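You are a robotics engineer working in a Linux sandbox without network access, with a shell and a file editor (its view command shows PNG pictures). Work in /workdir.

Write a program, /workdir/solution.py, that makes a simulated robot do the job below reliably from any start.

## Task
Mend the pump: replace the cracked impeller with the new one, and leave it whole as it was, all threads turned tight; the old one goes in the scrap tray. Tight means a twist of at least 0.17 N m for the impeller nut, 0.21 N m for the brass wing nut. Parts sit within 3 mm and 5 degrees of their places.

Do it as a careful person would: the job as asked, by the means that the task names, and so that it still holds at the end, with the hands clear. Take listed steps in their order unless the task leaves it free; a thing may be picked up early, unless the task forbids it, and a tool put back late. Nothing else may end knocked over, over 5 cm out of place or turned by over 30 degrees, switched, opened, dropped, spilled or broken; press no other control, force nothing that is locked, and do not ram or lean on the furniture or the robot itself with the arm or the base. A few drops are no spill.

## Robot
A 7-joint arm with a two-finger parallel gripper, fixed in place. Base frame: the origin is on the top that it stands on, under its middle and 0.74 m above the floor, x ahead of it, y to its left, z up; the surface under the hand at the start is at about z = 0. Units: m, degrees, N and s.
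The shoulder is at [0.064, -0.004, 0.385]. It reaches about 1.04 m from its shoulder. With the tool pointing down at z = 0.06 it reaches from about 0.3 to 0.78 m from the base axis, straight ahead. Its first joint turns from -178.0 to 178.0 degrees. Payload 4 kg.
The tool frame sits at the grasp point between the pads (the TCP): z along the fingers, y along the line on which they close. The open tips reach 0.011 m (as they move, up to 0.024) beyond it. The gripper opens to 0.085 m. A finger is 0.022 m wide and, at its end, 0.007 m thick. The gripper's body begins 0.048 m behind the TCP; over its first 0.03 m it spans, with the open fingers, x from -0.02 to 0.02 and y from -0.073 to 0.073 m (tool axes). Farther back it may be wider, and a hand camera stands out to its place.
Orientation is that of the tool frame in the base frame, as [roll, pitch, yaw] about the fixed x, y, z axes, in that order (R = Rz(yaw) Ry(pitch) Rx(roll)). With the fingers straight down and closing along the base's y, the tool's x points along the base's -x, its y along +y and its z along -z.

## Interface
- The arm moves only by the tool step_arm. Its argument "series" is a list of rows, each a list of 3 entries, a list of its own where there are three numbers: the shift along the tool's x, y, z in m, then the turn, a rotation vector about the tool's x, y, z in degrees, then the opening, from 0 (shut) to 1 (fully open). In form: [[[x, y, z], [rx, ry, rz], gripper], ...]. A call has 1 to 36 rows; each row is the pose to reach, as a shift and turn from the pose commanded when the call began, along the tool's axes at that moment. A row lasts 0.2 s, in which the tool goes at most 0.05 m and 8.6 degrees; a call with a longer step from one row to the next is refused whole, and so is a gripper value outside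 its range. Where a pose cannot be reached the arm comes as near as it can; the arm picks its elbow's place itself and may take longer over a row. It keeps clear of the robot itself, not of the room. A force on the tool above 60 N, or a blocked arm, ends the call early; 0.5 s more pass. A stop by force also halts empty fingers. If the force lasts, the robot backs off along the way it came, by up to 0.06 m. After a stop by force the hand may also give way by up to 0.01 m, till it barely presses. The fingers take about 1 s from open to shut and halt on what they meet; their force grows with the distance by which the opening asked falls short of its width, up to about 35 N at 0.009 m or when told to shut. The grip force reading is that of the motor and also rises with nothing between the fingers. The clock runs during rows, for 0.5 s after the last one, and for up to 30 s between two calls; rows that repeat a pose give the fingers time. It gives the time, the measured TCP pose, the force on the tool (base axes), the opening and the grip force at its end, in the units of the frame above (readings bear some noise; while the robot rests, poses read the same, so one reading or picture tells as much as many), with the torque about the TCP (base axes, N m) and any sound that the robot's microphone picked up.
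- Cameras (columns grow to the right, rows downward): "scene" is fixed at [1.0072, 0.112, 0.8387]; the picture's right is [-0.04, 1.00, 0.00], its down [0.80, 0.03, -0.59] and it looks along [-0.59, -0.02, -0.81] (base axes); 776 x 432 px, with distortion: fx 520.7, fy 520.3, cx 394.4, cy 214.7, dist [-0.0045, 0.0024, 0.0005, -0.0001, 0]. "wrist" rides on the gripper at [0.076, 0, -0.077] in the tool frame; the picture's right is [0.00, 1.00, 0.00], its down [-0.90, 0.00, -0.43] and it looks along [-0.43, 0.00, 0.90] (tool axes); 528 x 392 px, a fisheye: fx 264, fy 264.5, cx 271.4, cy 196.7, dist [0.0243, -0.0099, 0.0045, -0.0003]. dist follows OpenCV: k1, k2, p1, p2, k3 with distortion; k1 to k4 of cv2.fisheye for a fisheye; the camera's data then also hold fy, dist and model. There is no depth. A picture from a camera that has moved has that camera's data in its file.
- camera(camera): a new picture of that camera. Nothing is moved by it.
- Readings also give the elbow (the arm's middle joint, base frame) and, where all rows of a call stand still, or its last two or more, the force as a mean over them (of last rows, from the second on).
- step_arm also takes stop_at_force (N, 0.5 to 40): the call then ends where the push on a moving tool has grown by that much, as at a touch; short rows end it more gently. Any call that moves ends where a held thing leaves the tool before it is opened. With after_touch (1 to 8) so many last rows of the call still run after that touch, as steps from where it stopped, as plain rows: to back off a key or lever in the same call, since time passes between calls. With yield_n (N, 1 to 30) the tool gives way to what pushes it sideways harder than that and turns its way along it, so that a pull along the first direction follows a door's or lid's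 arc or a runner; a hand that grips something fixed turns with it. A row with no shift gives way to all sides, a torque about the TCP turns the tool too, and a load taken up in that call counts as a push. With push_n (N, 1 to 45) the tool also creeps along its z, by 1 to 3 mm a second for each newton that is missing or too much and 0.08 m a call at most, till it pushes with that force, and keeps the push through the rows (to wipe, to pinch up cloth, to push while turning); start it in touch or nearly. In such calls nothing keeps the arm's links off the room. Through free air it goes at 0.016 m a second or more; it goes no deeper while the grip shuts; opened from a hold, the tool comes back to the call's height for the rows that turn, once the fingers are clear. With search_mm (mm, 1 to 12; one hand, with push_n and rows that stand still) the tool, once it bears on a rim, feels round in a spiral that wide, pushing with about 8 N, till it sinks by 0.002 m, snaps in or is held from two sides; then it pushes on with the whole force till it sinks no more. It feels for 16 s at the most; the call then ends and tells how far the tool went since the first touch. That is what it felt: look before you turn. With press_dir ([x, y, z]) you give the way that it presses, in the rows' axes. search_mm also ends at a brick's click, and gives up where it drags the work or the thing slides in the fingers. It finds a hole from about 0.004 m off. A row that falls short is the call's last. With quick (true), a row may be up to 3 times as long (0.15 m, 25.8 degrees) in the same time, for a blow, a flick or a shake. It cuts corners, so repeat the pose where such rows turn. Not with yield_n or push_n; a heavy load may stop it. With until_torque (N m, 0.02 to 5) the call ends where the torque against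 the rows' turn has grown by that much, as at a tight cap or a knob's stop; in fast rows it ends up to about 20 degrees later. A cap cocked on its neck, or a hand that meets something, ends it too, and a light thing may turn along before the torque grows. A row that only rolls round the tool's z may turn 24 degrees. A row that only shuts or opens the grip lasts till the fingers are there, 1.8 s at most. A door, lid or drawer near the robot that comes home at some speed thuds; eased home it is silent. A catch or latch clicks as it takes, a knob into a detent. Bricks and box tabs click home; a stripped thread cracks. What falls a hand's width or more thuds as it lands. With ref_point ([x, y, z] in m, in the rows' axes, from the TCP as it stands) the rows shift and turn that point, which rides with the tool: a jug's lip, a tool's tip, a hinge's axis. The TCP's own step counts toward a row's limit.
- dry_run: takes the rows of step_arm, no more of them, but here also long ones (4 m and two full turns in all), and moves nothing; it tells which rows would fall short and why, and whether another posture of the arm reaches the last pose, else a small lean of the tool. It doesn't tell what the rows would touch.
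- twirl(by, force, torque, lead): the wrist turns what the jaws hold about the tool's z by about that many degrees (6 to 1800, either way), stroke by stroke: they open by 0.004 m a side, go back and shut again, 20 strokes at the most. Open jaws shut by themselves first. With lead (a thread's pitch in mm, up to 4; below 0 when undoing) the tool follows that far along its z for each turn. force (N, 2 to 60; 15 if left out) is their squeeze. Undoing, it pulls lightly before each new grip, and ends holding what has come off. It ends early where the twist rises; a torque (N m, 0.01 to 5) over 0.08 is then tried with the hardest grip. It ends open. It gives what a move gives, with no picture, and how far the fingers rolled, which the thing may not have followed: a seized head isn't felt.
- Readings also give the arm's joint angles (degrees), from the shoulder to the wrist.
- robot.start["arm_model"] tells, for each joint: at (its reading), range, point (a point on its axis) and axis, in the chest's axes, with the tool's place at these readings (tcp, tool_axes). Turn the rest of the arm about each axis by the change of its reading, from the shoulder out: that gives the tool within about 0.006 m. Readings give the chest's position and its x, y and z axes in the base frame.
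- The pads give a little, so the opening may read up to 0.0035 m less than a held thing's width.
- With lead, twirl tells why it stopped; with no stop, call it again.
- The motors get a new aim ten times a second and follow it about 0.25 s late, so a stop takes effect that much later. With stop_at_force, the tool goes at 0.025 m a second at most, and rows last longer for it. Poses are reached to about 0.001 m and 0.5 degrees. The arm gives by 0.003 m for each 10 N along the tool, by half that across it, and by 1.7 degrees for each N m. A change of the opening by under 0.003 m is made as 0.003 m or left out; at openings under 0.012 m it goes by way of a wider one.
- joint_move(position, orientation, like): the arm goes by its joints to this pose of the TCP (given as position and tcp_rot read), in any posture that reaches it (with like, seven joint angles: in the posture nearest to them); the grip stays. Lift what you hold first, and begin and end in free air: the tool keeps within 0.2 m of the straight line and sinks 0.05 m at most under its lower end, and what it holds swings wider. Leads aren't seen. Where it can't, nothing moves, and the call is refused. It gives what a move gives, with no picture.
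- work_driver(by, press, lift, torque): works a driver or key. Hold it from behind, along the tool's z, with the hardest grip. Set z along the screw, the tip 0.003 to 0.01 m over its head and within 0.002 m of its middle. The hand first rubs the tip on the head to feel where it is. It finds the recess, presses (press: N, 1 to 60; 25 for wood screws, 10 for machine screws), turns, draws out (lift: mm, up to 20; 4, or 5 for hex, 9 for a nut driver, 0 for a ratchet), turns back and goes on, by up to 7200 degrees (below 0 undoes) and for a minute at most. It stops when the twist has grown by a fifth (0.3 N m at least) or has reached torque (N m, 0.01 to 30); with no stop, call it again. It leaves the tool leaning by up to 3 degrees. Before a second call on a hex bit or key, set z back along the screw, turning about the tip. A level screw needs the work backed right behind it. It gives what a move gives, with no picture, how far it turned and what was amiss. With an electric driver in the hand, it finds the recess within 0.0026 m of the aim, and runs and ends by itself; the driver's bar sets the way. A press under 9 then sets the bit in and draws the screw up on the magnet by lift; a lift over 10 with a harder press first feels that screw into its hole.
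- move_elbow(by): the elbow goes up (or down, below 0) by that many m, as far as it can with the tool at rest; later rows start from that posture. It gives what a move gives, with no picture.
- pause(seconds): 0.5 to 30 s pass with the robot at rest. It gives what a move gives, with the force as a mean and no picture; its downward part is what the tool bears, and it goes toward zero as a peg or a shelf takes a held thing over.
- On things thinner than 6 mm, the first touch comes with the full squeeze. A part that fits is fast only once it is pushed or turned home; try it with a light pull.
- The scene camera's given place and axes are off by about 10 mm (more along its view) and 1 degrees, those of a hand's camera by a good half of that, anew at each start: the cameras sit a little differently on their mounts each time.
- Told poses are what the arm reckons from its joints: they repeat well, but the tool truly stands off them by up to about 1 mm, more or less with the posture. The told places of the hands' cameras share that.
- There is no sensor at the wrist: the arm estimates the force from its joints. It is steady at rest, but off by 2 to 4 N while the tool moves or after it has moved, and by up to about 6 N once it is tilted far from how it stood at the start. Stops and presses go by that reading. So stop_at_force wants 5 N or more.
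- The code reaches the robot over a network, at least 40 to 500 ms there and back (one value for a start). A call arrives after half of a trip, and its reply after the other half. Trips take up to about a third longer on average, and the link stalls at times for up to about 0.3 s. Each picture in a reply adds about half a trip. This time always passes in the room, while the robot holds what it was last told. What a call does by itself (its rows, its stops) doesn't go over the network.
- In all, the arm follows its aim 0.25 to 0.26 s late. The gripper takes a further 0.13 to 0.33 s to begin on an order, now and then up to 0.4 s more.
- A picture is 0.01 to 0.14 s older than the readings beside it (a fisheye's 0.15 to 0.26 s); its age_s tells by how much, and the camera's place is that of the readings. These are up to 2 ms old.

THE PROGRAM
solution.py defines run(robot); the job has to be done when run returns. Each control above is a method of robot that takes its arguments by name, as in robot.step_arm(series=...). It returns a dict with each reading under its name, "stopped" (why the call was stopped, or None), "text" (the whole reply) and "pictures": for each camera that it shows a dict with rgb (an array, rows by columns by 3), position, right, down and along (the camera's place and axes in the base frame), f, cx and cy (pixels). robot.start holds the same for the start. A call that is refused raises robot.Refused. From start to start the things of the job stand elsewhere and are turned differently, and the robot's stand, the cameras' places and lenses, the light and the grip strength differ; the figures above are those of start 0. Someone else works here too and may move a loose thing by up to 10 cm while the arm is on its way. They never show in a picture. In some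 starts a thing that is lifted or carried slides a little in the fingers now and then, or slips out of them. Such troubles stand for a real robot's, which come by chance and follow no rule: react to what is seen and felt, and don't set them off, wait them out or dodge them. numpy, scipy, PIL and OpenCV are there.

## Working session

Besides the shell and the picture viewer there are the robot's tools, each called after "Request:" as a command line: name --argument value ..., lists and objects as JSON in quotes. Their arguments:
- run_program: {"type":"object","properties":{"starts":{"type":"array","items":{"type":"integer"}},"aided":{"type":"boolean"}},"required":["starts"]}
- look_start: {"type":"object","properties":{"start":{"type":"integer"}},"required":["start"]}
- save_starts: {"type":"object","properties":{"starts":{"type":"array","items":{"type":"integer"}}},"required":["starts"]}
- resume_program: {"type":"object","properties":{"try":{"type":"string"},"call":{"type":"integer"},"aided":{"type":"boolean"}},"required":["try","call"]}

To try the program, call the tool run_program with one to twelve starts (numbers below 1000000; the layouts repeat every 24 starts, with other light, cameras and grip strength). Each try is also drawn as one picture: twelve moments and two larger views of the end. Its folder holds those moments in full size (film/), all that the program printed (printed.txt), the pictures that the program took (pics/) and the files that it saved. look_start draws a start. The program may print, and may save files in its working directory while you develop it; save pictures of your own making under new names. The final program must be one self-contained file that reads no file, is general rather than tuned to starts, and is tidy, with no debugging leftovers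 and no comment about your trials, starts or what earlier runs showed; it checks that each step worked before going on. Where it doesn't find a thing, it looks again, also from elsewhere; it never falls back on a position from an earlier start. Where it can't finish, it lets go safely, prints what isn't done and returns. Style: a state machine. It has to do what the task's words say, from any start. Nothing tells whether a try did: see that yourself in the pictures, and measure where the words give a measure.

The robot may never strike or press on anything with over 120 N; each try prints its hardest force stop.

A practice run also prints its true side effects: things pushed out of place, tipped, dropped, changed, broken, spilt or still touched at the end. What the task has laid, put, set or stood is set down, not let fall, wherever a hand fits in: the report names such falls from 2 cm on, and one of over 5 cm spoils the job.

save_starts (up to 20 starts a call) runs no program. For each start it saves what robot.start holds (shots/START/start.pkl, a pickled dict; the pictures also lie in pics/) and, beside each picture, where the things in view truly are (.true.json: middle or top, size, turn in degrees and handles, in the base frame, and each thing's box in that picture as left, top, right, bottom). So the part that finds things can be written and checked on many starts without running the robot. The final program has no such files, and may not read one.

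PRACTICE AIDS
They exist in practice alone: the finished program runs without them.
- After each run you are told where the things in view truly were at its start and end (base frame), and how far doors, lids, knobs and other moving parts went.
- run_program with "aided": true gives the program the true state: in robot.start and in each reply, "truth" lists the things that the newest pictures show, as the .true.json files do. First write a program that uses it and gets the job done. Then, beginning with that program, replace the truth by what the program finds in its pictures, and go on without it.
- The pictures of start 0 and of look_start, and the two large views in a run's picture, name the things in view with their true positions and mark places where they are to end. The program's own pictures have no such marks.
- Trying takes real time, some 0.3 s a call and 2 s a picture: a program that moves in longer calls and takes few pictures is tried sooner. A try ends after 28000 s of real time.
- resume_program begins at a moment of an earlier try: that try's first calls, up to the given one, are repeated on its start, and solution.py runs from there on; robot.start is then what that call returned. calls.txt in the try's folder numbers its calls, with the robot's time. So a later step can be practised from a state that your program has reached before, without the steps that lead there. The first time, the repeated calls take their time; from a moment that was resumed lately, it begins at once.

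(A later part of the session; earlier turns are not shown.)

Request:
run_program --starts '[156,158,163,164,167,168,169,170,171,172,173,176]' --aided true

```text
start 156: the program ran to its end; ended at 2581 s after 826 calls; force stops 0; side effects: none; picture: runs/030_start156/film.png
truly, at the start (base frame, m): impeller middle [0.395, 0.276, 0.013], turned -121.0 degrees; pump housing middle [0.339, 0.49, 0.104], turned 90.0 degrees; impeller nut middle [0.322, 0.49, 0.116], turned 90.0 degrees; brass wing nut middle [0.322, 0.428, 0.12], turned 90.0 degrees; brass wing nut middle [0.322, 0.552, 0.12], turned 90.0 degrees; scrap tray inside top [0.317, 0.74, 0.004], turned 86.0 degrees; pump motor middle [0.314, 0.49, 0.061], turned 90.0 degrees
truly, at the end (base frame, m): pump housing middle [0.34, 0.491, 0.104], turned 90.0 degrees; impeller nut middle [0.322, 0.49, 0.116], turned -75.0 degrees; brass wing nut middle [0.322, 0.428, 0.12], turned 157.0 degrees; brass wing nut middle [0.323, 0.552, 0.12], turned 163.0 degrees; cracked impeller middle [0.321, 0.748, 0.017], turned 40.0 degrees; scrap tray inside top [0.317, 0.74, 0.004], turned 86.0 degrees; pump motor middle [0.314, 0.49, 0.061], turned 90.0 degrees; drain pump leaflet middle [0.032, 0.511, 0.133], turned 78.0 degrees; scrap tray middle [0.317, 0.74, 0.016], turned 86.0 degrees
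The pump is mended and tight; the cracked impeller is in the scrap tray.

start 158: the program ran to its end; ended at 3628 s after 1170 calls; force stops 0; side effects: none; picture: runs/030_start158/film.png
truly, at the start (base frame, m): impeller middle [0.44, 0.432, 0.013], turned -152.0 degrees; pump housing middle [0.339, 0.49, 0.104], turned 90.0 degrees; impeller nut middle [0.322, 0.49, 0.116], turned 90.0 degrees; brass wing nut middle [0.322, 0.428, 0.12], turned 90.0 degrees; brass wing nut middle [0.322, 0.552, 0.12], turned 90.0 degrees; scrap tray inside top [0.317, 0.74, 0.004], turned 86.0 degrees; pump motor middle [0.314, 0.49, 0.061], turned 90.0 degrees
truly, at the end (base frame, m): pump housing middle [0.336, 0.489, 0.104], turned 86.0 degrees; impeller nut middle [0.319, 0.49, 0.116], turned -112.0 degrees; brass wing nut middle [0.314, 0.428, 0.12], turned 158.0 degrees; brass wing nut middle [0.324, 0.551, 0.12], turned -17.0 degrees; cracked impeller middle [0.32, 0.743, 0.017], turned 161.0 degrees; scrap tray inside top [0.317, 0.74, 0.004], turned 86.0 degrees; pump motor middle [0.311, 0.49, 0.061], turned 85.0 degrees; scrap tray middle [0.317, 0.74, 0.016], turned 86.0 degrees; drain pump leaflet middle [0.002, 0.617, 0.133], turned 101.0 degrees
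The pump is mended and tight; the cracked impeller is in the scrap tray.

start 163: the program ran to its end; ended at 2035 s after 643 calls; force stops 0; side effects: none; picture: runs/030_start163/film.png
truly, at the start (base frame, m): impeller middle [0.413, -0.061, 0.013], turned -143.0 degrees; pump housing middle [0.551, 0.142, 0.104], turned 45.0 degrees; impeller nut middle [0.539, 0.154, 0.116], turned 45.0 degrees; brass wing nut middle [0.495, 0.11, 0.12], turned 45.0 degrees; brass wing nut middle [0.583, 0.198, 0.12], turned 45.0 degrees; scrap tray inside top [0.712, 0.334, 0.004], turned 41.0 degrees; pump motor middle [0.533, 0.16, 0.061], turned 45.0 degrees
truly, at the end (base frame, m): pump housing middle [0.551, 0.142, 0.104], turned 44.0 degrees; impeller nut middle [0.539, 0.155, 0.116], turned -39.0 degrees; brass wing nut middle [0.495, 0.111, 0.12], turned 109.0 degrees; brass wing nut middle [0.583, 0.198, 0.12], turned 119.0 degrees; cracked impeller middle [0.713, 0.335, 0.017], turned 57.0 degrees; scrap tray inside top [0.712, 0.334, 0.004], turned 41.0 degrees; pump motor middle [0.533, 0.16, 0.061], turned 45.0 degrees; scrap tray middle [0.712, 0.334, 0.016], turned 41.0 degrees; drain pump leaflet middle [0.358, 0.469, 0.133], turned 56.0 degrees
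The pump is mended and tight; the cracked impeller is in the scrap tray.

start 164: the program ran to its end; ended at 1990 s after 631 calls; force stops 0; side effects: none; picture: runs/030_start164/film.png
truly, at the start (base frame, m): impeller middle [0.093, 0.363, 0.013], turned -89.0 degrees; pump housing middle [0.268, 0.425, 0.104], turned 45.0 degrees; impeller nut middle [0.256, 0.437, 0.116], turned 45.0 degrees; brass wing nut middle [0.212, 0.393, 0.12], turned 45.0 degrees; brass wing nut middle [0.3, 0.481, 0.12], turned 45.0 degrees; scrap tray inside top [0.429, 0.617, 0.004], turned 41.0 degrees; pump motor middle [0.25, 0.443, 0.061], turned 45.0 degrees
truly, at the end (base frame, m): pump housing middle [0.268, 0.426, 0.104], turned 44.0 degrees; impeller nut middle [0.256, 0.437, 0.116], turned -180.0 degrees; brass wing nut middle [0.212, 0.394, 0.12], turned -36.0 degrees; brass wing nut middle [0.3, 0.481, 0.12], turned 156.0 degrees; cracked impeller middle [0.429, 0.618, 0.017], turned 29.0 degrees; scrap tray inside top [0.429, 0.617, 0.004], turned 41.0 degrees; pump motor middle [0.25, 0.443, 0.061], turned 45.0 degrees; drain pump leaflet middle [-0.035, 0.561, 0.133], turned 52.0 degrees; scrap tray middle [0.429, 0.617, 0.016], turned 41.0 degrees
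The pump is mended and tight; the cracked impeller is in the scrap tray.

start 167: the program ran to its end; ended at 3030 s after 1119 calls; force stops 0; side effects: none; picture: runs/030_start167/film.png
truly, at the start (base frame, m): impeller middle [0.292, 0.323, 0.013], turned 9.0 degrees; pump housing middle [0.289, 0.49, 0.104], turned 90.0 degrees; impeller nut middle [0.272, 0.49, 0.116], turned 90.0 degrees; brass wing nut middle [0.272, 0.428, 0.12], turned 90.0 degrees; brass wing nut middle [0.272, 0.552, 0.12], turned 90.0 degrees; scrap tray inside top [0.267, 0.74, 0.004], turned 86.0 degrees; pump motor middle [0.264, 0.49, 0.061], turned 90.0 degrees
truly, at the end (base frame, m): pump housing middle [0.313, 0.464, 0.104], turned 93.0 degrees; impeller nut middle [0.296, 0.463, 0.116], turned 8.0 degrees; brass wing nut middle [0.298, 0.401, 0.12], turned 166.0 degrees; brass wing nut middle [0.293, 0.525, 0.12], turned 158.0 degrees; cracked impeller middle [0.268, 0.745, 0.017], turned 104.0 degrees; scrap tray inside top [0.267, 0.74, 0.004], turned 86.0 degrees; pump motor middle [0.288, 0.463, 0.061], turned 93.0 degrees; scrap tray middle [0.267, 0.74, 0.016], turned 86.0 degrees; drain pump leaflet middle [-0.053, 0.576, 0.133], turned 87.0 degrees
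The pump is mended and tight; the cracked impeller is in the scrap tray.

start 168: the program ran to its end; ended at 2035 s after 629 calls; force stops 0; side effects: none; picture: runs/030_start168/film.png
truly, at the start (base frame, m): impeller middle [0.319, 0.01, 0.013], turned -90.0 degrees; pump housing middle [0.48, 0.142, 0.104], turned 45.0 degrees; impeller nut middle [0.468, 0.154, 0.116], turned 45.0 degrees; brass wing nut middle [0.424, 0.11, 0.12], turned 45.0 degrees; brass wing nut middle [0.512, 0.198, 0.12], turned 45.0 degrees; cracked impeller middle [0.468, 0.154, 0.097], turned 45.0 degrees; scrap tray inside top [0.641, 0.334, 0.004], turned 41.0 degrees; pump motor middle [0.462, 0.16, 0.061], turned 45.0 degrees; drain pump leaflet middle [0.286, 0.367, 0.133], turned 29.0 degrees; scrap tray middle [0.641, 0.334, 0.016], turned 41.0 degrees
truly, at the end (base frame, m): pump housing middle [0.481, 0.142, 0.104], turned 45.0 degrees; impeller nut middle [0.468, 0.154, 0.116], turned -6.0 degrees; brass wing nut middle [0.424, 0.11, 0.12], turned -71.0 degrees; brass wing nut middle [0.512, 0.198, 0.12], turned -51.0 degrees; cracked impeller middle [0.642, 0.334, 0.017], turned 60.0 degrees; scrap tray inside top [0.641, 0.334, 0.004], turned 41.0 degrees; pump motor middle [0.463, 0.16, 0.061], turned 45.0 degrees; drain pump leaflet middle [0.286, 0.367, 0.133], turned 29.0 degrees; scrap tray middle [0.641, 0.334, 0.016], turned 41.0 degrees
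The pump is mended and tight; the cracked impeller is in the scrap tray.

start 169: the program ran to its end; ended at 2695 s after 899 calls; force stops 0; side effects: none; picture: runs/030_start169/film.png
truly, at the start (base frame, m): impeller middle [0.376, -0.135, 0.013], turned -4.0 degrees; pump housing middle [0.551, 0.142, 0.104], turned 45.0 degrees; brass wing nut middle [0.495, 0.11, 0.12], turned 45.0 degrees; brass wing nut middle [0.583, 0.198, 0.12], turned 45.0 degrees; scrap tray inside top [0.712, 0.334, 0.004], turned 41.0 degrees; pump motor middle [0.533, 0.16, 0.061], turned 45.0 degrees
truly, at the end (base frame, m): pump housing middle [0.552, 0.143, 0.104], turned 45.0 degrees; impeller nut middle [0.539, 0.154, 0.116], turned 89.0 degrees; brass wing nut middle [0.496, 0.11, 0.12], turned -67.0 degrees; brass wing nut middle [0.583, 0.199, 0.12], turned 120.0 degrees; cracked impeller middle [0.714, 0.336, 0.017], turned -63.0 degrees; scrap tray inside top [0.712, 0.334, 0.004], turned 41.0 degrees; pump motor middle [0.533, 0.16, 0.061], turned 45.0 degrees; drain pump leaflet middle [0.429, 0.456, 0.133], turned 32.0 degrees; scrap tray middle [0.712, 0.334, 0.016], turned 41.0 degrees
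The pump is mended and tight; the cracked impeller is in the scrap tray.

start 170: the program ran to its end; ended at 1955 s after 664 calls; force stops 0; side effects: none; picture: runs/030_start170/film.png
truly, at the start (base frame, m): impeller middle [0.423, 0.078, 0.013], turned -37.0 degrees; pump housing middle [0.516, 0.177, 0.104], turned 45.0 degrees; brass wing nut middle [0.46, 0.146, 0.12], turned 45.0 degrees; brass wing nut middle [0.547, 0.233, 0.12], turned 45.0 degrees; scrap tray inside top [0.677, 0.37, 0.004], turned 41.0 degrees; drain pump leaflet middle [0.264, 0.3, 0.133], turned 42.0 degrees
truly, at the end (base frame, m): pump housing middle [0.482, 0.182, 0.104], turned 47.0 degrees; impeller nut middle [0.469, 0.194, 0.116], turned 178.0 degrees; brass wing nut middle [0.426, 0.149, 0.12], turned 119.0 degrees; brass wing nut middle [0.512, 0.239, 0.12], turned 126.0 degrees; cracked impeller middle [0.677, 0.372, 0.017], turned 60.0 degrees; scrap tray inside top [0.676, 0.374, 0.004], turned 39.0 degrees; pump motor middle [0.463, 0.2, 0.061], turned 46.0 degrees; drain pump leaflet middle [0.264, 0.3, 0.133], turned 42.0 degrees; scrap tray middle [0.676, 0.374, 0.016], turned 39.0 degrees
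The pump is mended and tight; the cracked impeller is in the scrap tray.

start 171: the program ran to its end; ended at 1417 s after 445 calls; force stops 0; side effects: pump cracked was dropped, not set down; picture: runs/030_start171/film.png
truly, at the start (base frame, m): impeller middle [0.507, -0.059, 0.013], turned 67.0 degrees; pump housing middle [0.551, 0.142, 0.104], turned 45.0 degrees; impeller nut middle [0.539, 0.154, 0.116], turned 45.0 degrees; brass wing nut middle [0.495, 0.11, 0.12], turned 45.0 degrees; brass wing nut middle [0.583, 0.198, 0.12], turned 45.0 degrees; scrap tray inside top [0.712, 0.334, 0.004], turned 41.0 degrees; pump motor middle [0.533, 0.16, 0.061], turned 45.0 degrees; drain pump leaflet middle [0.402, 0.426, 0.133], turned 48.0 degrees
truly, at the end (base frame, m): impeller middle [0.507, -0.059, 0.013], turned 67.0 degrees; pump housing middle [0.673, 0.059, 0.026], turned 168.0 degrees; impeller nut middle [0.448, 0.023, 0.008], turned -125.0 degrees; brass wing nut middle [0.515, -0.005, 0.01], turned -104.0 degrees; brass wing nut middle [0.549, 0.304, 0.01], turned -148.0 degrees; cracked impeller middle [0.621, 0.095, 0.017], turned -2.0 degrees; scrap tray inside top [0.712, 0.334, 0.004], turned 41.0 degrees; pump motor middle [0.531, 0.198, 0.061], turned 47.0 degrees; scrap tray middle [0.712, 0.334, 0.016], turned 41.0 degrees
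Not done: scrap the cracked impeller, build the new impeller, build the impeller nut, build the housing, build the wing nut, build the wing nut

start 172: the program ran to its end; ended at 2064 s after 708 calls; force stops 0; side effects: none; picture: runs/030_start172/film.png
truly, at the start (base frame, m): impeller middle [0.371, 0.125, 0.013], turned -174.0 degrees; pump housing middle [0.48, 0.213, 0.104], turned 45.0 degrees; impeller nut middle [0.468, 0.225, 0.116], turned 45.0 degrees; brass wing nut middle [0.424, 0.181, 0.12], turned 45.0 degrees; brass wing nut middle [0.512, 0.269, 0.12], turned 45.0 degrees; scrap tray inside top [0.641, 0.405, 0.004], turned 41.0 degrees; drain pump leaflet middle [0.352, 0.493, 0.133], turned 42.0 degrees
truly, at the end (base frame, m): pump housing middle [0.48, 0.213, 0.104], turned 45.0 degrees; impeller nut middle [0.468, 0.225, 0.116], turned -177.0 degrees; brass wing nut middle [0.424, 0.182, 0.12], turned -55.0 degrees; brass wing nut middle [0.512, 0.269, 0.12], turned -51.0 degrees; cracked impeller middle [0.642, 0.406, 0.017], turned 65.0 degrees; scrap tray inside top [0.641, 0.405, 0.004], turned 41.0 degrees; pump motor middle [0.462, 0.231, 0.061], turned 45.0 degrees; drain pump leaflet middle [0.352, 0.493, 0.133], turned 42.0 degrees; scrap tray middle [0.641, 0.405, 0.016], turned 41.0 degrees
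The pump is mended and tight; the cracked impeller is in the scrap tray.

start 173: the program ran to its end; ended at 1863 s after 714 calls; force stops 0; side effects: pump nut on the floor; picture: runs/030_start173/film.png
truly, at the start (base frame, m): impeller middle [0.449, 0.385, 0.013], turned 178.0 degrees; pump housing middle [0.339, 0.49, 0.104], turned 90.0 degrees; impeller nut middle [0.322, 0.49, 0.116], turned 90.0 degrees; brass wing nut middle [0.322, 0.428, 0.12], turned 90.0 degrees; brass wing nut middle [0.322, 0.552, 0.12], turned 90.0 degrees; scrap tray inside top [0.317, 0.74, 0.004], turned 86.0 degrees; drain pump leaflet middle [0.03, 0.55, 0.133], turned 80.0 degrees; pump motor middle [0.314, 0.49, 0.061], turned 90.0 degrees
truly, at the end (base frame, m): impeller middle [0.322, 0.49, 0.097], turned -150.0 degrees; pump housing middle [0.495, 0.505, 0.026], turned 22.0 degrees; brass wing nut middle [0.332, 0.341, 0.01], turned -128.0 degrees; brass wing nut middle [0.235, 0.394, 0.01], turned 150.0 degrees; cracked impeller middle [0.319, 0.748, 0.017], turned 101.0 degrees; scrap tray inside top [0.317, 0.74, 0.004], turned 86.0 degrees
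Not done: build the impeller nut, build the housing, build the wing nut, build the wing nut

start 176: the program ran to its end; ended at 2248 s after 744 calls; force stops 0; side effects: none; picture: runs/030_start176/film.png
truly, at the start (base frame, m): impeller middle [0.14, -0.22, 0.013], turned 28.0 degrees; pump housing middle [0.49, -0.289, 0.104], turned 0.0 degrees; impeller nut middle [0.49, -0.272, 0.116], turned 0.0 degrees; brass wing nut middle [0.428, -0.272, 0.12], turned 0.0 degrees; brass wing nut middle [0.552, -0.272, 0.12], turned 0.0 degrees; scrap tray inside top [0.74, -0.267, 0.004], turned -4.0 degrees; pump motor middle [0.49, -0.264, 0.061], turned 0.0 degrees; drain pump leaflet middle [0.588, 0.045, 0.133], turned -5.0 degrees; scrap tray middle [0.74, -0.267, 0.016], turned -4.0 degrees
truly, at the end (base frame, m): impeller middle [0.516, -0.242, 0.096], turned 120.0 degrees; pump housing middle [0.516, -0.259, 0.104], turned 1.0 degrees; impeller nut middle [0.515, -0.242, 0.116], turned 127.0 degrees; brass wing nut middle [0.453, -0.244, 0.12], turned -122.0 degrees; brass wing nut middle [0.577, -0.241, 0.12], turned -107.0 degrees; cracked impeller middle [0.742, -0.267, 0.017], turned -111.0 degrees; scrap tray inside top [0.74, -0.267, 0.004], turned -4.0 degrees; pump motor middle [0.515, -0.234, 0.061], turned 1.0 degrees; drain pump leaflet middle [0.588, 0.045, 0.133], turned -5.0 degrees; scrap tray middle [0.74, -0.267, 0.016], turned -4.0 degrees
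The pump is mended and tight; the cracked impeller is in the scrap tray.
```

```bash
cd /workdir && ls && ls dev && python3 dev/brief.py runs/030_start171 | tail -150
```

```text
__pycache__
dev
pics
runs
shots
solution.py
start0
v
10_head.py
15_shapes.py
20_hand.py
30_sight.py
35_room.py
40_job.py
aided.py
base.py
brief.py
build.sh
cal.pk
chroma.py
dbg.py
dims.py
dimsfit.py
drops.py
e1.py
e2.py
e3.py
ed.py
fit.pk
hand.py
moved.py
moved2.py
off.py
rebuild.py
sheet.py
stage.py
t_bare.py
t_cal.py
t_fell.py
t_find.py
t_map.py
t_mc.py
t_n.py
t_near.py
t_plan.py
t_pump.py
t_re.py
t_right.py
t_s.py
t_shove.py
t_stuck.py
t_top.py
t_w.py
start171 | 
  DROP wing nut 0.0622 #13:t90 #15:t90 SHOVE #17:t90 R-15>0/19 #19:t90 R0>60/29 !the move ended early: the held thing left the tool 339.3 #23:t180 #25:t180 R-30>60/16 !the move ended early: the held thing left the tool 416.7 #29:t90 #31:t90 R-30>0/19 !the move ended early: the held thing left the tool 482.6 . R-15>-15/31 !the move ended early: the held thing left the tool 524.6 . | | 
  DROP housing 0.0312 #67:t159(BAD 79mm t30)q0.31 #69:t30/z105 R0>-30/44 . | 
  DROP cracked impeller 0.0385 #87:t141 #89:t141 PUMPSHOVE #95:t141 !the fingers cannot get at the cracked impeller 1311.2 #97:t141 #99:t141 !the fingers cannot get at the cracked impeller 1330.7 #101:t141 #103:t141 !the fingers cannot get at the cracked impeller 1350.3 #105:t141 #107:t141 !the fingers cannot get at the cracked impeller 1369.3 #109:t141 #111:t141 !the fingers cannot get at the cracked impeller 1388.2 #113:t141 #115:t141 !the fingers cannot get at the cracked impeller 1408.9
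```

```bash
cd /workdir && wc -l dev/*_*.py && cat dev/build.sh && cat dev/40_job.py
```

```text
    55 dev/10_head.py
   124 dev/15_shapes.py
   249 dev/20_hand.py
   330 dev/30_sight.py
   262 dev/35_room.py
   603 dev/40_job.py
    17 dev/t_bare.py
    15 dev/t_cal.py
    26 dev/t_fell.py
    17 dev/t_find.py
    10 dev/t_map.py
    37 dev/t_mc.py
    28 dev/t_n.py
    51 dev/t_near.py
    37 dev/t_plan.py
    16 dev/t_pump.py
    19 dev/t_re.py
    15 dev/t_right.py
    13 dev/t_s.py
    19 dev/t_shove.py
    34 dev/t_stuck.py
    58 dev/t_top.py
    27 dev/t_w.py
  2062 total
#!/bin/bash
# build.sh dev [extra files] | final
cd /workdir/dev
if [ "$1" = final ]; then cat 10_head.py 15_shapes.py 20_hand.py 30_sight.py 35_room.py 40_job.py | grep -v '# DEV$' > ../solution.py
else shift; cat 10_head.py dbg.py 15_shapes.py 20_hand.py 30_sight.py 35_room.py 40_job.py "$@" > ../solution.py; fi
python3 -m py_compile ../solution.py && wc -l ../solution.py
# ---------------------------------------------------------------- the job

FAINT, PLAIN, SURE = 0.15, 0.3, 0.45        # qualities of a sighting
MOST_TROUBLES, MOST_ALIKE = 24, 6
ROAM = 0.35                                 # how far from the pump the hand goes to look


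class Eye:
    """Takes the hand camera round the bench and keeps track of where the things are."""

    def __init__(self, robot, hand, things):
        self.robot, self.hand, self.things = robot, hand, things
        self.mount = np.zeros(6)
        self.pump = self.room = None
        self.pump_views, self.tidy_views = [], []
        self.tray, self.housing = (next(thing for thing in things if thing.kind is kind) for kind in (TRAY, HOUSING))

    def solids(self, but=()):
        """The shapes of the motor and of all things but these, where they are known to be."""
        motor = [put(solid, self.pump) for solid in MOTOR_SHAPE + PINS]
        return motor + [solid for thing in self.things if thing not in but for solid in thing.solids()]

    def odds(self, place):
        """How far a sighting there is to be trusted: not beyond the arm's reach, and less at the foot of a tall thing."""
        if self.hand.reach(place) > 0.87:
            return 0.0
        return 0.6 if self.room and self.room.wall_distance(place) < 0.025 else 1.0

    def seat_of(self, part):
        return Pose(self.pump.rot, put(part.seat, self.pump))

    def view_from(self, place, turn, z):
        hand = self.hand
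        place = hand.shoulder + unit(hand.bearing(place)) * np.clip(hand.reach(place), 0.2, 0.77)
        hand.rise(z)
        hand.opening = FULL_OPEN
        if hand.awkwardness() > 0:
            hand.tidy_posture(place, hand.bearing(place) + turn)
        hand.travel(place, hand.bearing(place) + turn, z)
        if hand.gap < FULL_OPEN - 0.003:
            hand.grip(FULL_OPEN)
        reply = self.robot.camera(camera="wrist")
        dump('v', reply, self.mount.copy())  # DEV
        return View(reply["pictures"]["wrist"], self.mount)

    def look_at(self, place):
        """Two views from opposite sides of a place; the hand stays over the bench round the pump."""
        way = place[:2] - self.pump.place[:2]
        place = at(self.pump.place[:2] + way * ROAM / max(np.linalg.norm(way), ROAM), 0)
        z = TRAVEL_Z if self.room.wall_distance(place) > 0.1 else HIGH_Z
        self.rise_over_walls(place)
        side = 1 if self.hand.heading > self.hand.bearing(place) else -1
        return [self.view_from(place, turn * side, z) for turn in (80, -80)][::side]

    def first_places(self):
        """Where to look for the pump: where the scene camera points, then all round the arm."""
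        scene, shoulder = self.robot.start["pictures"]["scene"], self.hand.shoulder
        aimed = np.array(scene["position"]) - np.array(scene["along"]) * scene["position"][2] / scene["along"][2]
        yield shoulder + unit(self.hand.bearing(aimed)) * np.clip(self.hand.reach(aimed), 0.35, 0.55)
        for turn in (0, 40, -40, 80, -80, 120, -120):
            yield shoulder + 0.48 * unit(turn)

    def survey(self):
        """Finds the pump, fits the camera's mount to it, and maps the bench round it."""
        for place in self.first_places():
            self.mount[:] = 0
            self.hand.tidy_posture(place, self.hand.bearing(place))
            seen = find([self.view_from(place, 0, POSTURE_Z)], PUMP, place, 0.3)
            if seen.quality < FAINT or not 0.25 < self.hand.reach(seen.pose.place) < 0.75:
                continue
            views = [self.view_from(seen.pose.place, turn, HIGH_Z) for turn in (0, 100, -100)]
            seen = best_of([seen] + [find([view], PUMP, seen.pose.place, 0.1) for view in views])
            seen = fit(views, PUMP, seen.pose, reaches=(12, 8, 5, 3, 2), calibrate=True)
            if seen.quality < SURE:
                continue
            views += [self.view_from(seen.pose.place, turn, 0.19) for turn in (-110, 0, 110)]
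            seen = fit(views, PUMP, seen.pose, reaches=WIDE, calibrate=True)
            log('survey', seen.quality, seen.pose.place, yaw_of(seen.pose), self.mount * 1000)  # DEV
            if seen.quality > SURE:
                return self.map_bench(seen.pose, views)
        raise Trouble("the pump is nowhere to be seen")

    def map_bench(self, pump, views):
        self.place_pump(pump)
        loose = [thing for thing in self.things if not thing.fitted]
        for thing in loose:
            seen = find(self.blinded(views, thing), thing.kind, pump.place, MAP_RADIUS, odds=self.odds)
            thing.pose = seen.pose if seen.quality > FAINT else None
        self.room = Room(self.hand, pump.place, self.bare(views))

    def place_pump(self, pose):
        """Notes where the pump stands; the parts on it go with it."""
        turn, self.pump = yaw_of(pose) - yaw_of(self.pump or pose), pose
        for part in self.things:
            if part.fitted:
                seat = self.seat_of(part)
                part.pose = Pose(spin("z", turn) @ (part.pose or seat).rot, seat.place)

    def blinded(self, views, thing):
        """The views without all else that is known; the tray stays, as a thing may lie in it."""
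        walls = self.room.cells[self.room.walls] if self.room else ()
        return [view.without(self.solids(but=(thing, self.tray)), walls) for view in views]

    def bare(self, views):
        """The views without all that is known."""
        tray = [put(solid, self.tray.pose) for solid in TRAY_SHAPE] if self.tray.pose else []
        return [view.without(self.solids() + tray) for view in views]

    def check_pump(self):
        """Looks at the pump, and follows it if it has been moved."""
        kind = CLOSED if self.housing.fitted else MOTOR
        for _ in range(3):
            self.pump_views = self.look_at(self.pump.place)
            seen = fit(self.pump_views, kind, self.pump)
            if seen.quality < SURE:
                seen = best_of([seen, find(self.pump_views, kind, self.pump.place, 0.15)])
            yaw = yaw_of(self.pump) + wrap(yaw_of(seen.pose) - yaw_of(self.pump), 180)
            pose = upright(seen.pose.place, 0, yaw)
            log('  pump', seen.quality, (pose.place - self.pump.place)[:2] * 1000, yaw - yaw_of(self.pump))  # DEV
            if seen.quality < PLAIN or apart(put(STUDS, pose), put(STUDS, self.pump)).max() < 0.0015:
                return
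            self.place_pump(pose)
            self.tidy_views = []

    def floor_under(self, place):
        """The height of the bench there, or of the tray's floor."""
        if self.tray.pose is None:
            return 0.0
        inside = np.abs((place - self.tray.pose.place) @ self.tray.pose.rot)[:2] < [0.064, 0.049]
        return TRAY_FLOOR * inside.all()

    def on_bench(self, views, thing, centre, radius):
        """The best sighting of a thing that lies on the bench or in the tray, or leans on something."""
        views, kind = self.blinded(views, thing), thing.kind
        seen = find(views, kind, centre, radius, odds=self.odds)
        if seen.pose is None or thing is self.tray:
            return seen
        if self.floor_under(seen.pose.place):
            seen = best_of([seen._replace(quality=0.0), find(views, kind, seen.pose.place, 0.03, TRAY_FLOOR)])
        if kind is NUT and 80 < tilt_of(seen.pose) < 100:
            return lying_nut(views, seen)
        leaning = fit(views, kind, seen.pose, ANYHOW, WIDE)
        if seen.quality < SURE and distance(seen.pose.place, self.solids(but=[thing])) < 2 * kind.radius + 0.01:
            leaning = best_of([leaning, find_askew(views, kind, seen.pose.place, 2 * kind.radius, 0, 3 * kind.radius)])
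        if leaning.quality > max(seen.quality + 0.2, PLAIN) and abs(tilt_of(leaning.pose) - tilt_of(seen.pose)) > 10:
            return leaning._replace(quality=leaning.quality * self.odds(leaning.pose.place))
        if kind.period == 60 and tilt_of(seen.pose) < 1:
            return seen._replace(pose=upright(seen.pose.place, seen.pose.place[2], hex_yaw(views, seen.pose)))
        return seen

    def on_seat(self, views, part):
        """The best sighting of the part standing on its seat, or higher up on the same pin."""
        seat, kind = self.seat_of(part), part.kind
        slack = ON_BENCH + [0, 0, 0.01, 0, 0, 0]
        sightings = [fit(views, kind, upright(seat.place, z, yaw_of(seat) + turn), slack)
                     for z in np.arange(seat.place[2], 0.12, 0.006) for turn in range(0, 180 if kind is WING else 1, 20)]
        return best_of(seen for seen in sightings if apart(seen.pose.place, seat.place) < 0.003)

    def on_pump(self, part):
        """The best sighting of a part that lies on the pump in any way."""
        views, kind = self.pump_views, part.kind
        if kind.pieces[0].colour == "grey" and self.tidy_views:
            views = [view.compared(earlier) for view, earlier in zip(views, self.tidy_views)]
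        alike = [thing for thing in self.things
                 if thing is not part and thing.kind.pieces[0].colour == kind.pieces[0].colour == "brass"]
        views = [view.without([solid for thing in alike for solid in thing.solids()]) for view in views]
        floor = LID_Z if self.housing.fitted and part is not self.housing else FLANGE_Z
        resting = find(views, kind, self.pump.place, 0.07, floor)
        beside = [view.discounted([put(solid, self.pump) for solid in MOTOR_SHAPE]) for view in views]
        askew = find_askew(beside, kind, self.pump.place, 0.055 + kind.radius, FLANGE_Z - 1.5 * kind.radius, 0.15)
        sightings = [self.on_seat(views, part), resting]
        for seen, doubt in ((resting, 0.0), (askew, 0.08)):
            if seen.pose:
                seen = fit(views, kind, seen.pose, ANYHOW)
                sightings.append(seen._replace(quality=seen.quality - doubt))
        log('  on pump', [round(float(seen.quality), 2) for seen in sightings])  # DEV
        return best_of(sightings)

    def look_for(self, thing, centre):
        """The best sighting of a thing about this place, checked from right above it.

        On the bench it counts for more where the thing was known to be.
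        """
        at_pump = apart(centre, self.pump.place) < 0.07
        if at_pump:
            self.check_pump()
        seen = self.on_bench(self.pump_views if at_pump else self.look_at(centre), thing, centre, 0.22)
        above = self.on_pump(thing) if at_pump and thing is not self.tray else Sighting(None, 0.0)
        log('  look', thing.kind.name, centre[:2], seen.quality, above.quality)  # DEV
        if seen.quality > max(FAINT, above.quality - 0.2) and apart(seen.pose.place, centre) > 0.04:
            seen = self.on_bench(self.look_at(seen.pose.place), thing, seen.pose.place, 0.05)
        if above.quality > max(seen.quality, PLAIN):
            return above
        expected = seen.pose and thing.pose and apart(seen.pose.place, thing.pose.place) < 0.015
        return seen._replace(quality=seen.quality + 0.12 * bool(expected))

    def search(self, thing, places):
        """Looks about one place after another till the thing is seen for sure; gives the best sighting."""
        best = Sighting(None, 0.0)
        for place in places:
            try:
                best = best_of([best, self.look_for(thing, place)])
            except Trouble as trouble:
                print(f"A look for the {thing.kind.name} failed: {trouble}")
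            if best.quality > SURE:
                break
        return best

    def note(self, thing, pose):
        thing.pose = pose
        if tilt_of(pose) < 8:
            thing.pose = upright(pose.place, pose.place[2], yaw_of(pose))
            if thing.seat is not None and FLANGE_Z - 0.01 < pose.place[2] < 0.119:
                thing.fitted = apart(pose.place, self.seat_of(thing).place) < 0.003

    def places_round_pump(self, last):
        """Places from which all the bench round the pump can be seen, those near the last known place first."""
        cells = self.room.cells[::2, ::2].reshape(-1, 3)
        cells = cells[(np.abs(self.hand.reach(cells) - 0.49) < 0.27) & (apart(cells, self.pump.place) < ROAM)
                      & (self.room.distance_to(self.room.walls, cells) > 0.02)]
        place = self.pump.place
        while (apart(cells, place) > 0.19).any():
            cells = cells[apart(cells, place) > 0.19]
            place = cells[np.argmin(apart(cells, last))]
            yield place

    def rise_over_walls(self, place):
        """Lifts the hand high if its way to this place passes a tall thing."""
        if self.room.distance_to(self.room.walls, np.linspace(self.hand.pos, place, 20)).min() < 0.1:
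            self.hand.rise(HIGH_Z)


class Job:
    """The state machine. Each state is a method that returns the name of the next one."""

    def __init__(self, robot):
        self.robot, self.hand = robot, Hand(robot)
        self.wings = [Thing(WING, stud, True) for stud in STUDS]
        housing, nut = Thing(HOUSING, FLANGE_Z * UP, True), Thing(NUT, 0.109 * UP, True)
        old, new, self.tray = Thing(OLD, 0.084 * UP, True), Thing(NEW, 0.084 * UP), Thing(TRAY)
        self.eye = Eye(robot, self.hand, self.wings + [housing, nut, old, self.tray, new])
        self.steps = ([("strip", part) for part in self.wings + [housing, nut]] + [("scrap", old)]
                      + [("build", part) for part in [new, nut, housing] + self.wings])
        self.load = None

    @property
    def part(self):
        return self.steps[0][1]

    def run(self):
        state, troubles = "survey", []
        while state != "end":
            try:
                log('==', state, self.part.kind.name if self.steps else '', self.hand.time)  # DEV
                state = getattr(self, state)()
            except (Trouble, ValueError, self.robot.Refused) as trouble:
                troubles.append(str(trouble))
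                print(f"Trouble in {state}: {trouble}")
                log('TROUBLE', state, trouble, self.hand.time)  # DEV
                if not isinstance(trouble, Trouble): log(__import__('traceback').format_exc())  # DEV
< truncated lines 291-320 >
        height = TRAY_FLOOR + old.kind.handling.height
        self.set_down(at(tray.pose.place, height), self.hand.bearing(tray.pose.place))
        self.locate(old)
        if not self.eye.floor_under(old.middle()) or old.pose.place[2] > 0.02:
            raise Trouble("the cracked impeller is not in the tray")
        return self.step_done()

    def build(self):
        """Puts the part on its seat; a nut is turned tight."""
        part, hand = self.part, self.hand
        thread = part.kind.handling.thread
        self.grasp(part, self.stand_up(part))
        self.put_on(part)
        if thread:
            self.tighten(thread)
        self.let_go(part.kind.handling.opening)
        return self.step_done()

    def inspect(self):
        for wing in self.wings:
            seen = self.eye.on_seat(self.eye.pump_views, wing)
            log('  inspect', seen.quality, seen.pose and seen.pose.place)  # DEV
            if seen.quality < PLAIN or seen.pose.place[2] > wing.seat[2] + 0.004:
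                self.steps.append(("build", wing))
                raise Trouble("a wing nut is not down on the housing")
        self.hand.rise(HIGH_Z)
        print("The pump is mended and tight; the cracked impeller is in the scrap tray.")
        return "end"

    def recover(self):
        """Empties the hand and finds out where the part of this step has got to."""
        if self.eye.room is None:
            return "survey"
        self.empty_hand()
        if not self.steps:
            return "next_step"
        self.part.fitted = False
        self.locate(self.part)
        if not self.part.fitted:
            self.stand_up(self.part)
        self.eye.check_pump()
        return self.steps[0][0]

    def give_up(self):
        for ending in (self.empty_hand, lambda: self.let_go(0.06), lambda: self.hand.rise(HIGH_Z)):
            try:
                ending()
            except (Trouble, self.robot.Refused) as trouble:
                print(f"Trouble in letting go: {trouble}")
        print("Not done: " + ", ".join(f"{state} the {part.kind.name}" for state, part in self.steps))
        return "end"

    def step_done(self):
        self.steps.pop(0)
        self.hand.balked.clear()
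        self.eye.room.shunned[:] = False
        return "next_step"

    # -------- finding and fetching

    def locate(self, thing):
        """Looks for a thing where it was last, on and about the pump, on its seat by touch, and farther off."""
        eye, last = self.eye, self.eye.pump.place if thing.pose is None else thing.middle()
        seen = eye.search(thing, ([last] if apart(last, eye.pump.place) > 0.07 else []) + [eye.pump.place])
        if seen.quality <= SURE:
            if self.feels_seated(thing):
                return
            seen = best_of([seen, eye.search(thing, eye.places_round_pump(last))])
        if seen.quality < PLAIN:
            raise Trouble(f"the {thing.kind.name} is nowhere to be seen")
        eye.note(thing, seen.pose)
        report(eye, thing, seen)  # DEV

    def feels_seated(self, thing):
        """Shuts the fingers where they would take the thing off its seat: is it there?"""
        if not self.steps or thing is not self.part or thing.kind is WING:
            return False
        last, thing.pose = thing.pose, self.eye.seat_of(thing)
        try:
            self.grasp(thing, self.seat_lift(thing))
            thing.fitted = True
        except Trouble:
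            thing.pose = last
        self.let_go(thing.kind.handling.opening)
        return thing.fitted

    def stand_up(self, part):
        """Brings the part to stand on the bench where its plain grip can take it, and returns that grip."""
        eye, hand = self.eye, self.hand

        def suits(heading):
            seat = eye.seat_of(part)
            return abs(self.seating_heading(part, yaw_of(part.pose) - heading) - hand.bearing(seat.place)) < 120

        for _ in range(9):
            if not part.fitted:
                self.locate(part)
            if part.fitted:
                self.take_off(part)
            else:
                standing = tilt_of(part.pose) < 1 and abs(part.pose.place[2] - eye.floor_under(part.middle())) < 0.002
                lift = standing and eye.room.plain_lift(part, eye.solids(but=[part]), suits)
                if lift:
                    return lift
                _, lift = eye.room.righting_lift(part, eye.solids(but=[part]))
                if lift is None:
                    self.push_out(part)
                    continue
                log('  righting', tilt_of(part.pose), [round(float(x), 3) for x in lift[1:]], lift.place)  # DEV
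                self.grasp(part, lift, narrower=lift.gap)
            self.park()
        raise Trouble(f"the {part.kind.name} does not come to stand")

    def reach_down(self, place, heading, pitch, opening):
        hand = self.hand
        hand.opening = opening
        self.eye.rise_over_walls(place)
        hand.travel(place, heading, max(TRAVEL_Z, place[2] + 0.07))
        if pitch:
            hand.move(pitch=pitch)
        hand.line_up(place + 0.05 * UP)
        hand.feel_down(place[2], 7.0, 0.005)
        if hand.pos[2] > place[2] + 0.003:
            raise Trouble("something is in the way of the fingers")

    def push_out(self, part):
        """Slides a part that the fingers cannot get round into the open, or else the pump a little away from it."""
        eye = self.eye
        push = eye.room.shove(part, eye.solids(but=[part]))
        if push:
            part.pose = part.pose._replace(place=part.pose.place + self.push(push, 10.0))
            return
        others = [solid for thing in eye.things if not thing.fitted and thing is not part for solid in thing.solids()]
        push = apart(part.middle(), eye.pump.place) < 0.12 and eye.room.pump_shove(eye.pump, part, eye.solids(), others)
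        if not push:
            raise Trouble(f"the fingers cannot get at the {part.kind.name}")
        self.push(push, 40.0)
        eye.check_pump()

    def push(self, push, force):
        """Pushes along the bench with the shut fingers; gives the way that they went."""
        hand, (start, end, heading, pitch) = self.hand, push
        log('  shove', force, start, end, heading - self.hand.bearing(start), pitch)  # DEV
        with hand.attempt(start, heading, pitch):
            self.reach_down(start, heading, pitch, 0.0)
            hand.move(end, step=0.005, free=False, stop_at_force=force)
        way = at(hand.pos - start, 0)
        hand.move(start, step=0.01)
        hand.withdraw()
        return way

    def grasp(self, part, lift, narrower=0.006):
        """Takes hold of a part; it may shift into a grip that is narrower than planned by so much."""
        hand = self.hand
        with hand.attempt(*lift[:3]):
            self.reach_down(*lift[:4])
            log('  grasp', part.kind.name, hand.pos, lift.heading - hand.bearing(lift.place))  # DEV
            if not max(lift.gap - narrower, 0.002) < hand.grip(0) < lift.gap + 0.005:
                raise Trouble(f"the fingers missed the {part.kind.name}")
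        rot = tool_axes(lift.heading, lift.pitch)
        pose = Pose(rot.T @ part.pose.rot, (part.pose.place - lift.place) @ rot)
        self.load = Load(part, pose, lift._replace(gap=min(lift.gap, hand.gap)))

    def check_load(self):
        if self.hand.gap < max(0.5 * self.load.lift.gap, 0.002):
            raise Trouble(f"the {self.load.part.kind.name} slipped out of the fingers")

    def carry(self, place, heading):
        """Takes the load over the pump's height to above a place."""
        hand, (part, pose, lift) = self.hand, self.load
        balls = np.vstack([part_balls(part.kind, pose), hand_balls(lift.gap)])
        pitches = np.linspace(min(lift.pitch, lift.release, 0), max(lift.pitch, lift.release, 0), 7)
        z = OVER_PUMP_Z + depth_below(balls, pitches).max()
        hand.rise(z, 0.01)
        self.check_load()
        if hand.awkwardness() > 20:
            hand.tidy_posture(place, heading)
        hand.travel(place, heading, z, 0.025)
        if lift.release:
            hand.move(pitch=lift.release, rest=2)
        self.check_load()

    def park(self):
        """Sets the load down on the bench; where there is no room to tip it as planned, as it was picked up."""
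        eye, (part, pose, lift) = self.eye, self.load
        for release in (lift.release, lift.pitch):
            self.load = Load(part, pose, lift._replace(release=release))
            spot = eye.room.parking(self.load, eye.bare(eye.pump_views), eye.solids(but=[part]), eye.pump.place)
            if spot:
                return self.set_down(*spot)
        raise Trouble("there is no room on the bench")

    def set_down(self, place, heading):
        hand, (part, pose, lift) = self.hand, self.load
        with hand.attempt(place, heading, lift.release):
            self.carry(place, heading)
            hand.move(place + 0.06 * UP, step=0.02)
            if not hand.feel_down(place[2] + 0.012, 7.0, 0.005):
                hand.feel_down(place[2] - 0.012)
        self.check_load()
        log('  down', hand.pos[2] - place[2], place, heading - hand.bearing(place))  # DEV
        if hand.pos[2] > place[2] + (0.015 if lift.release == lift.pitch else 0.03):
            self.eye.room.shun(place)
            raise Trouble(f"something is in the way where the {part.kind.name} is to stand")
        self.let_go(lift.opening)

    def let_go(self, opening):
        """Opens the fingers and draws them up; a load is noted where it was left."""
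        hand = self.hand
        if self.load:
            part, pose, _ = self.load
            part.pose = Pose(hand.rot @ pose.rot, hand.pos + hand.rot @ pose.place)
        self.load = None
        hand.grip(opening)
        hand.withdraw()

    def empty_hand(self):
        """Puts down on the bench what the fingers still hold, unless it is fast on the pump."""
        hand = self.hand
        if self.load and hand.grip(0) > max(0.5 * self.load.lift.gap, 0.002) and hand.comes_free():
            self.load.part.fitted = False
            self.park()
        elif self.load or hand.gap < FULL_OPEN - 0.003:
            self.let_go(self.load.lift.opening if self.load else max(hand.opening, min(hand.gap + 0.02, FULL_OPEN)))

    # -------- work on the pump

    def seat_lift(self, part):
        handling = part.kind.handling
        place = part.pose.place + handling.height * UP
        about = -40 if handling.thread else 0
        heading = self.hand.handy(place, yaw_of(part.pose) + handling.turn, handling.period, about)
        return Lift(place, heading, 0, handling.opening, handling.gap, 0)

    def take_off(self, part):
        """Grips the part on the pump, undoes it if it is a nut, and ends with it loose in the hand."""
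        hand, seat, thread = self.hand, self.eye.seat_of(part), part.kind.handling.thread
        yaw = yaw_of(seat)
        if part.kind is WING:
            seen = self.eye.on_seat(self.eye.pump_views, part)
            if seen.quality < PLAIN:
                raise Trouble("the wing nut is not seen on its stud")
            part.pose, yaw = seen.pose, yaw_of(seen.pose)
        z = part.pose.place[2] if part.pose.place[2] > seat.place[2] + 0.002 else seat.place[2]
        part.pose = upright(seat.place, z, yaw)
        self.grasp(part, self.seat_lift(part))
        if thread and not hand.comes_free():
            first = hand.bearing(seat.place) + 90 - hand.heading
            halves = int(np.ceil((360 * (thread.start - z) / thread.pitch + 150 - first) / 180))
            hand.strokes([first] + [180] * max(halves, 0), thread.pitch, thread.opening)
            for tries in itertools.count():
                if hand.comes_free():
                    break
                if tries > 6:
                    raise Trouble(f"the {part.kind.name} does not come undone")
                hand.strokes([None, 180], thread.pitch, thread.opening)
        part.fitted = False

    def seating_heading(self, part, yaw_in_hand):
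        seat = self.eye.seat_of(part)
        return self.hand.handy(seat.place, yaw_of(seat) - yaw_in_hand, part.kind.period)

    def put_on(self, part):
        """Lowers the held part over its pin, feeling round if it does not go down; a nut is started on its thread."""
        hand, handling, seat = self.hand, part.kind.handling, self.eye.seat_of(part).place
        thread = handling.thread
        if thread:
            heading, rests, slack, swings = hand.bearing(seat) + WRIST_TURN, thread.start, 0.0045, []
        else:
            heading = self.seating_heading(part, yaw_of(part.pose) - self.load.lift.heading)
            rests, slack, swings = seat[2], 0.007, [1.5, -1.5] if part.kind is HOUSING else [12, -12, 24, -24]
        shifts = [0.0014 * unit(heading + angle) for angle in (0, 180, 90, 270)]
        above = OVER_PUMP_Z - 0.01 + handling.height
        self.carry(seat, heading)
        for shift, swing in [(0, 0)] + [(0, swing) for swing in swings] + [(shift, 0) for shift in shifts]:
            hand.move(heading=heading + swing)
            hand.line_up(at(seat[:2] + shift, above))
            hand.feel_down(rests + handling.height - 0.005, 6.0)
            self.check_load()
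            high = hand.pos[2] - handling.height - rests
            log('  rests', high, shift, swing)  # DEV
            if abs(high) < slack and (not thread or self.catches(thread)):
                part.fitted = True
                return
            hand.rise(above, 0.005)
        raise Trouble(f"the {part.kind.name} does not go on")

    def catches(self, thread):
        """Turns a nut as far as the wrist goes in one grip: has it caught the thread?"""
        self.hand.strokes([-2 * WRIST_TURN], thread.pitch, thread.opening)
        return not self.hand.comes_free()

    def tighten(self, thread):
        """Runs a started nut down, then turns it on in small steps, weighing the twist by letting go after each."""
        hand, started = self.hand, 2 * WRIST_TURN
        handling, middle = self.load.part.kind.handling, hand.bearing(hand.pos)
        hand.grip(thread.opening)
        hand.move(at(hand.aim, thread.start + handling.height + 0.001 - thread.pitch * started / 360), free=False)
        halves, rest = divmod(thread.play - started - 135, 180)
        hand.strokes([None, -135] + [-180] * halves + [-rest], thread.pitch, thread.opening)
        twists = [0.0]
        while twists[-1] < thread.twist and len(twists) < 60:
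            step = 7 if max(twists) > 0.1 else 18
            back = [None] if hand.heading - step < middle - WRIST_TURN else []
            hand.strokes(back + [-step], 0, thread.opening, 5)
            twists.append(hand.weigh_twist(handling.gap + 0.009))
        log('  twists', np.round(twists, 2).tolist())  # DEV
        if max(twists) < thread.least + 0.03:
            raise Trouble(f"the {self.load.part.kind.name} does not get tight")


def run(robot):
    Job(robot).run()
```

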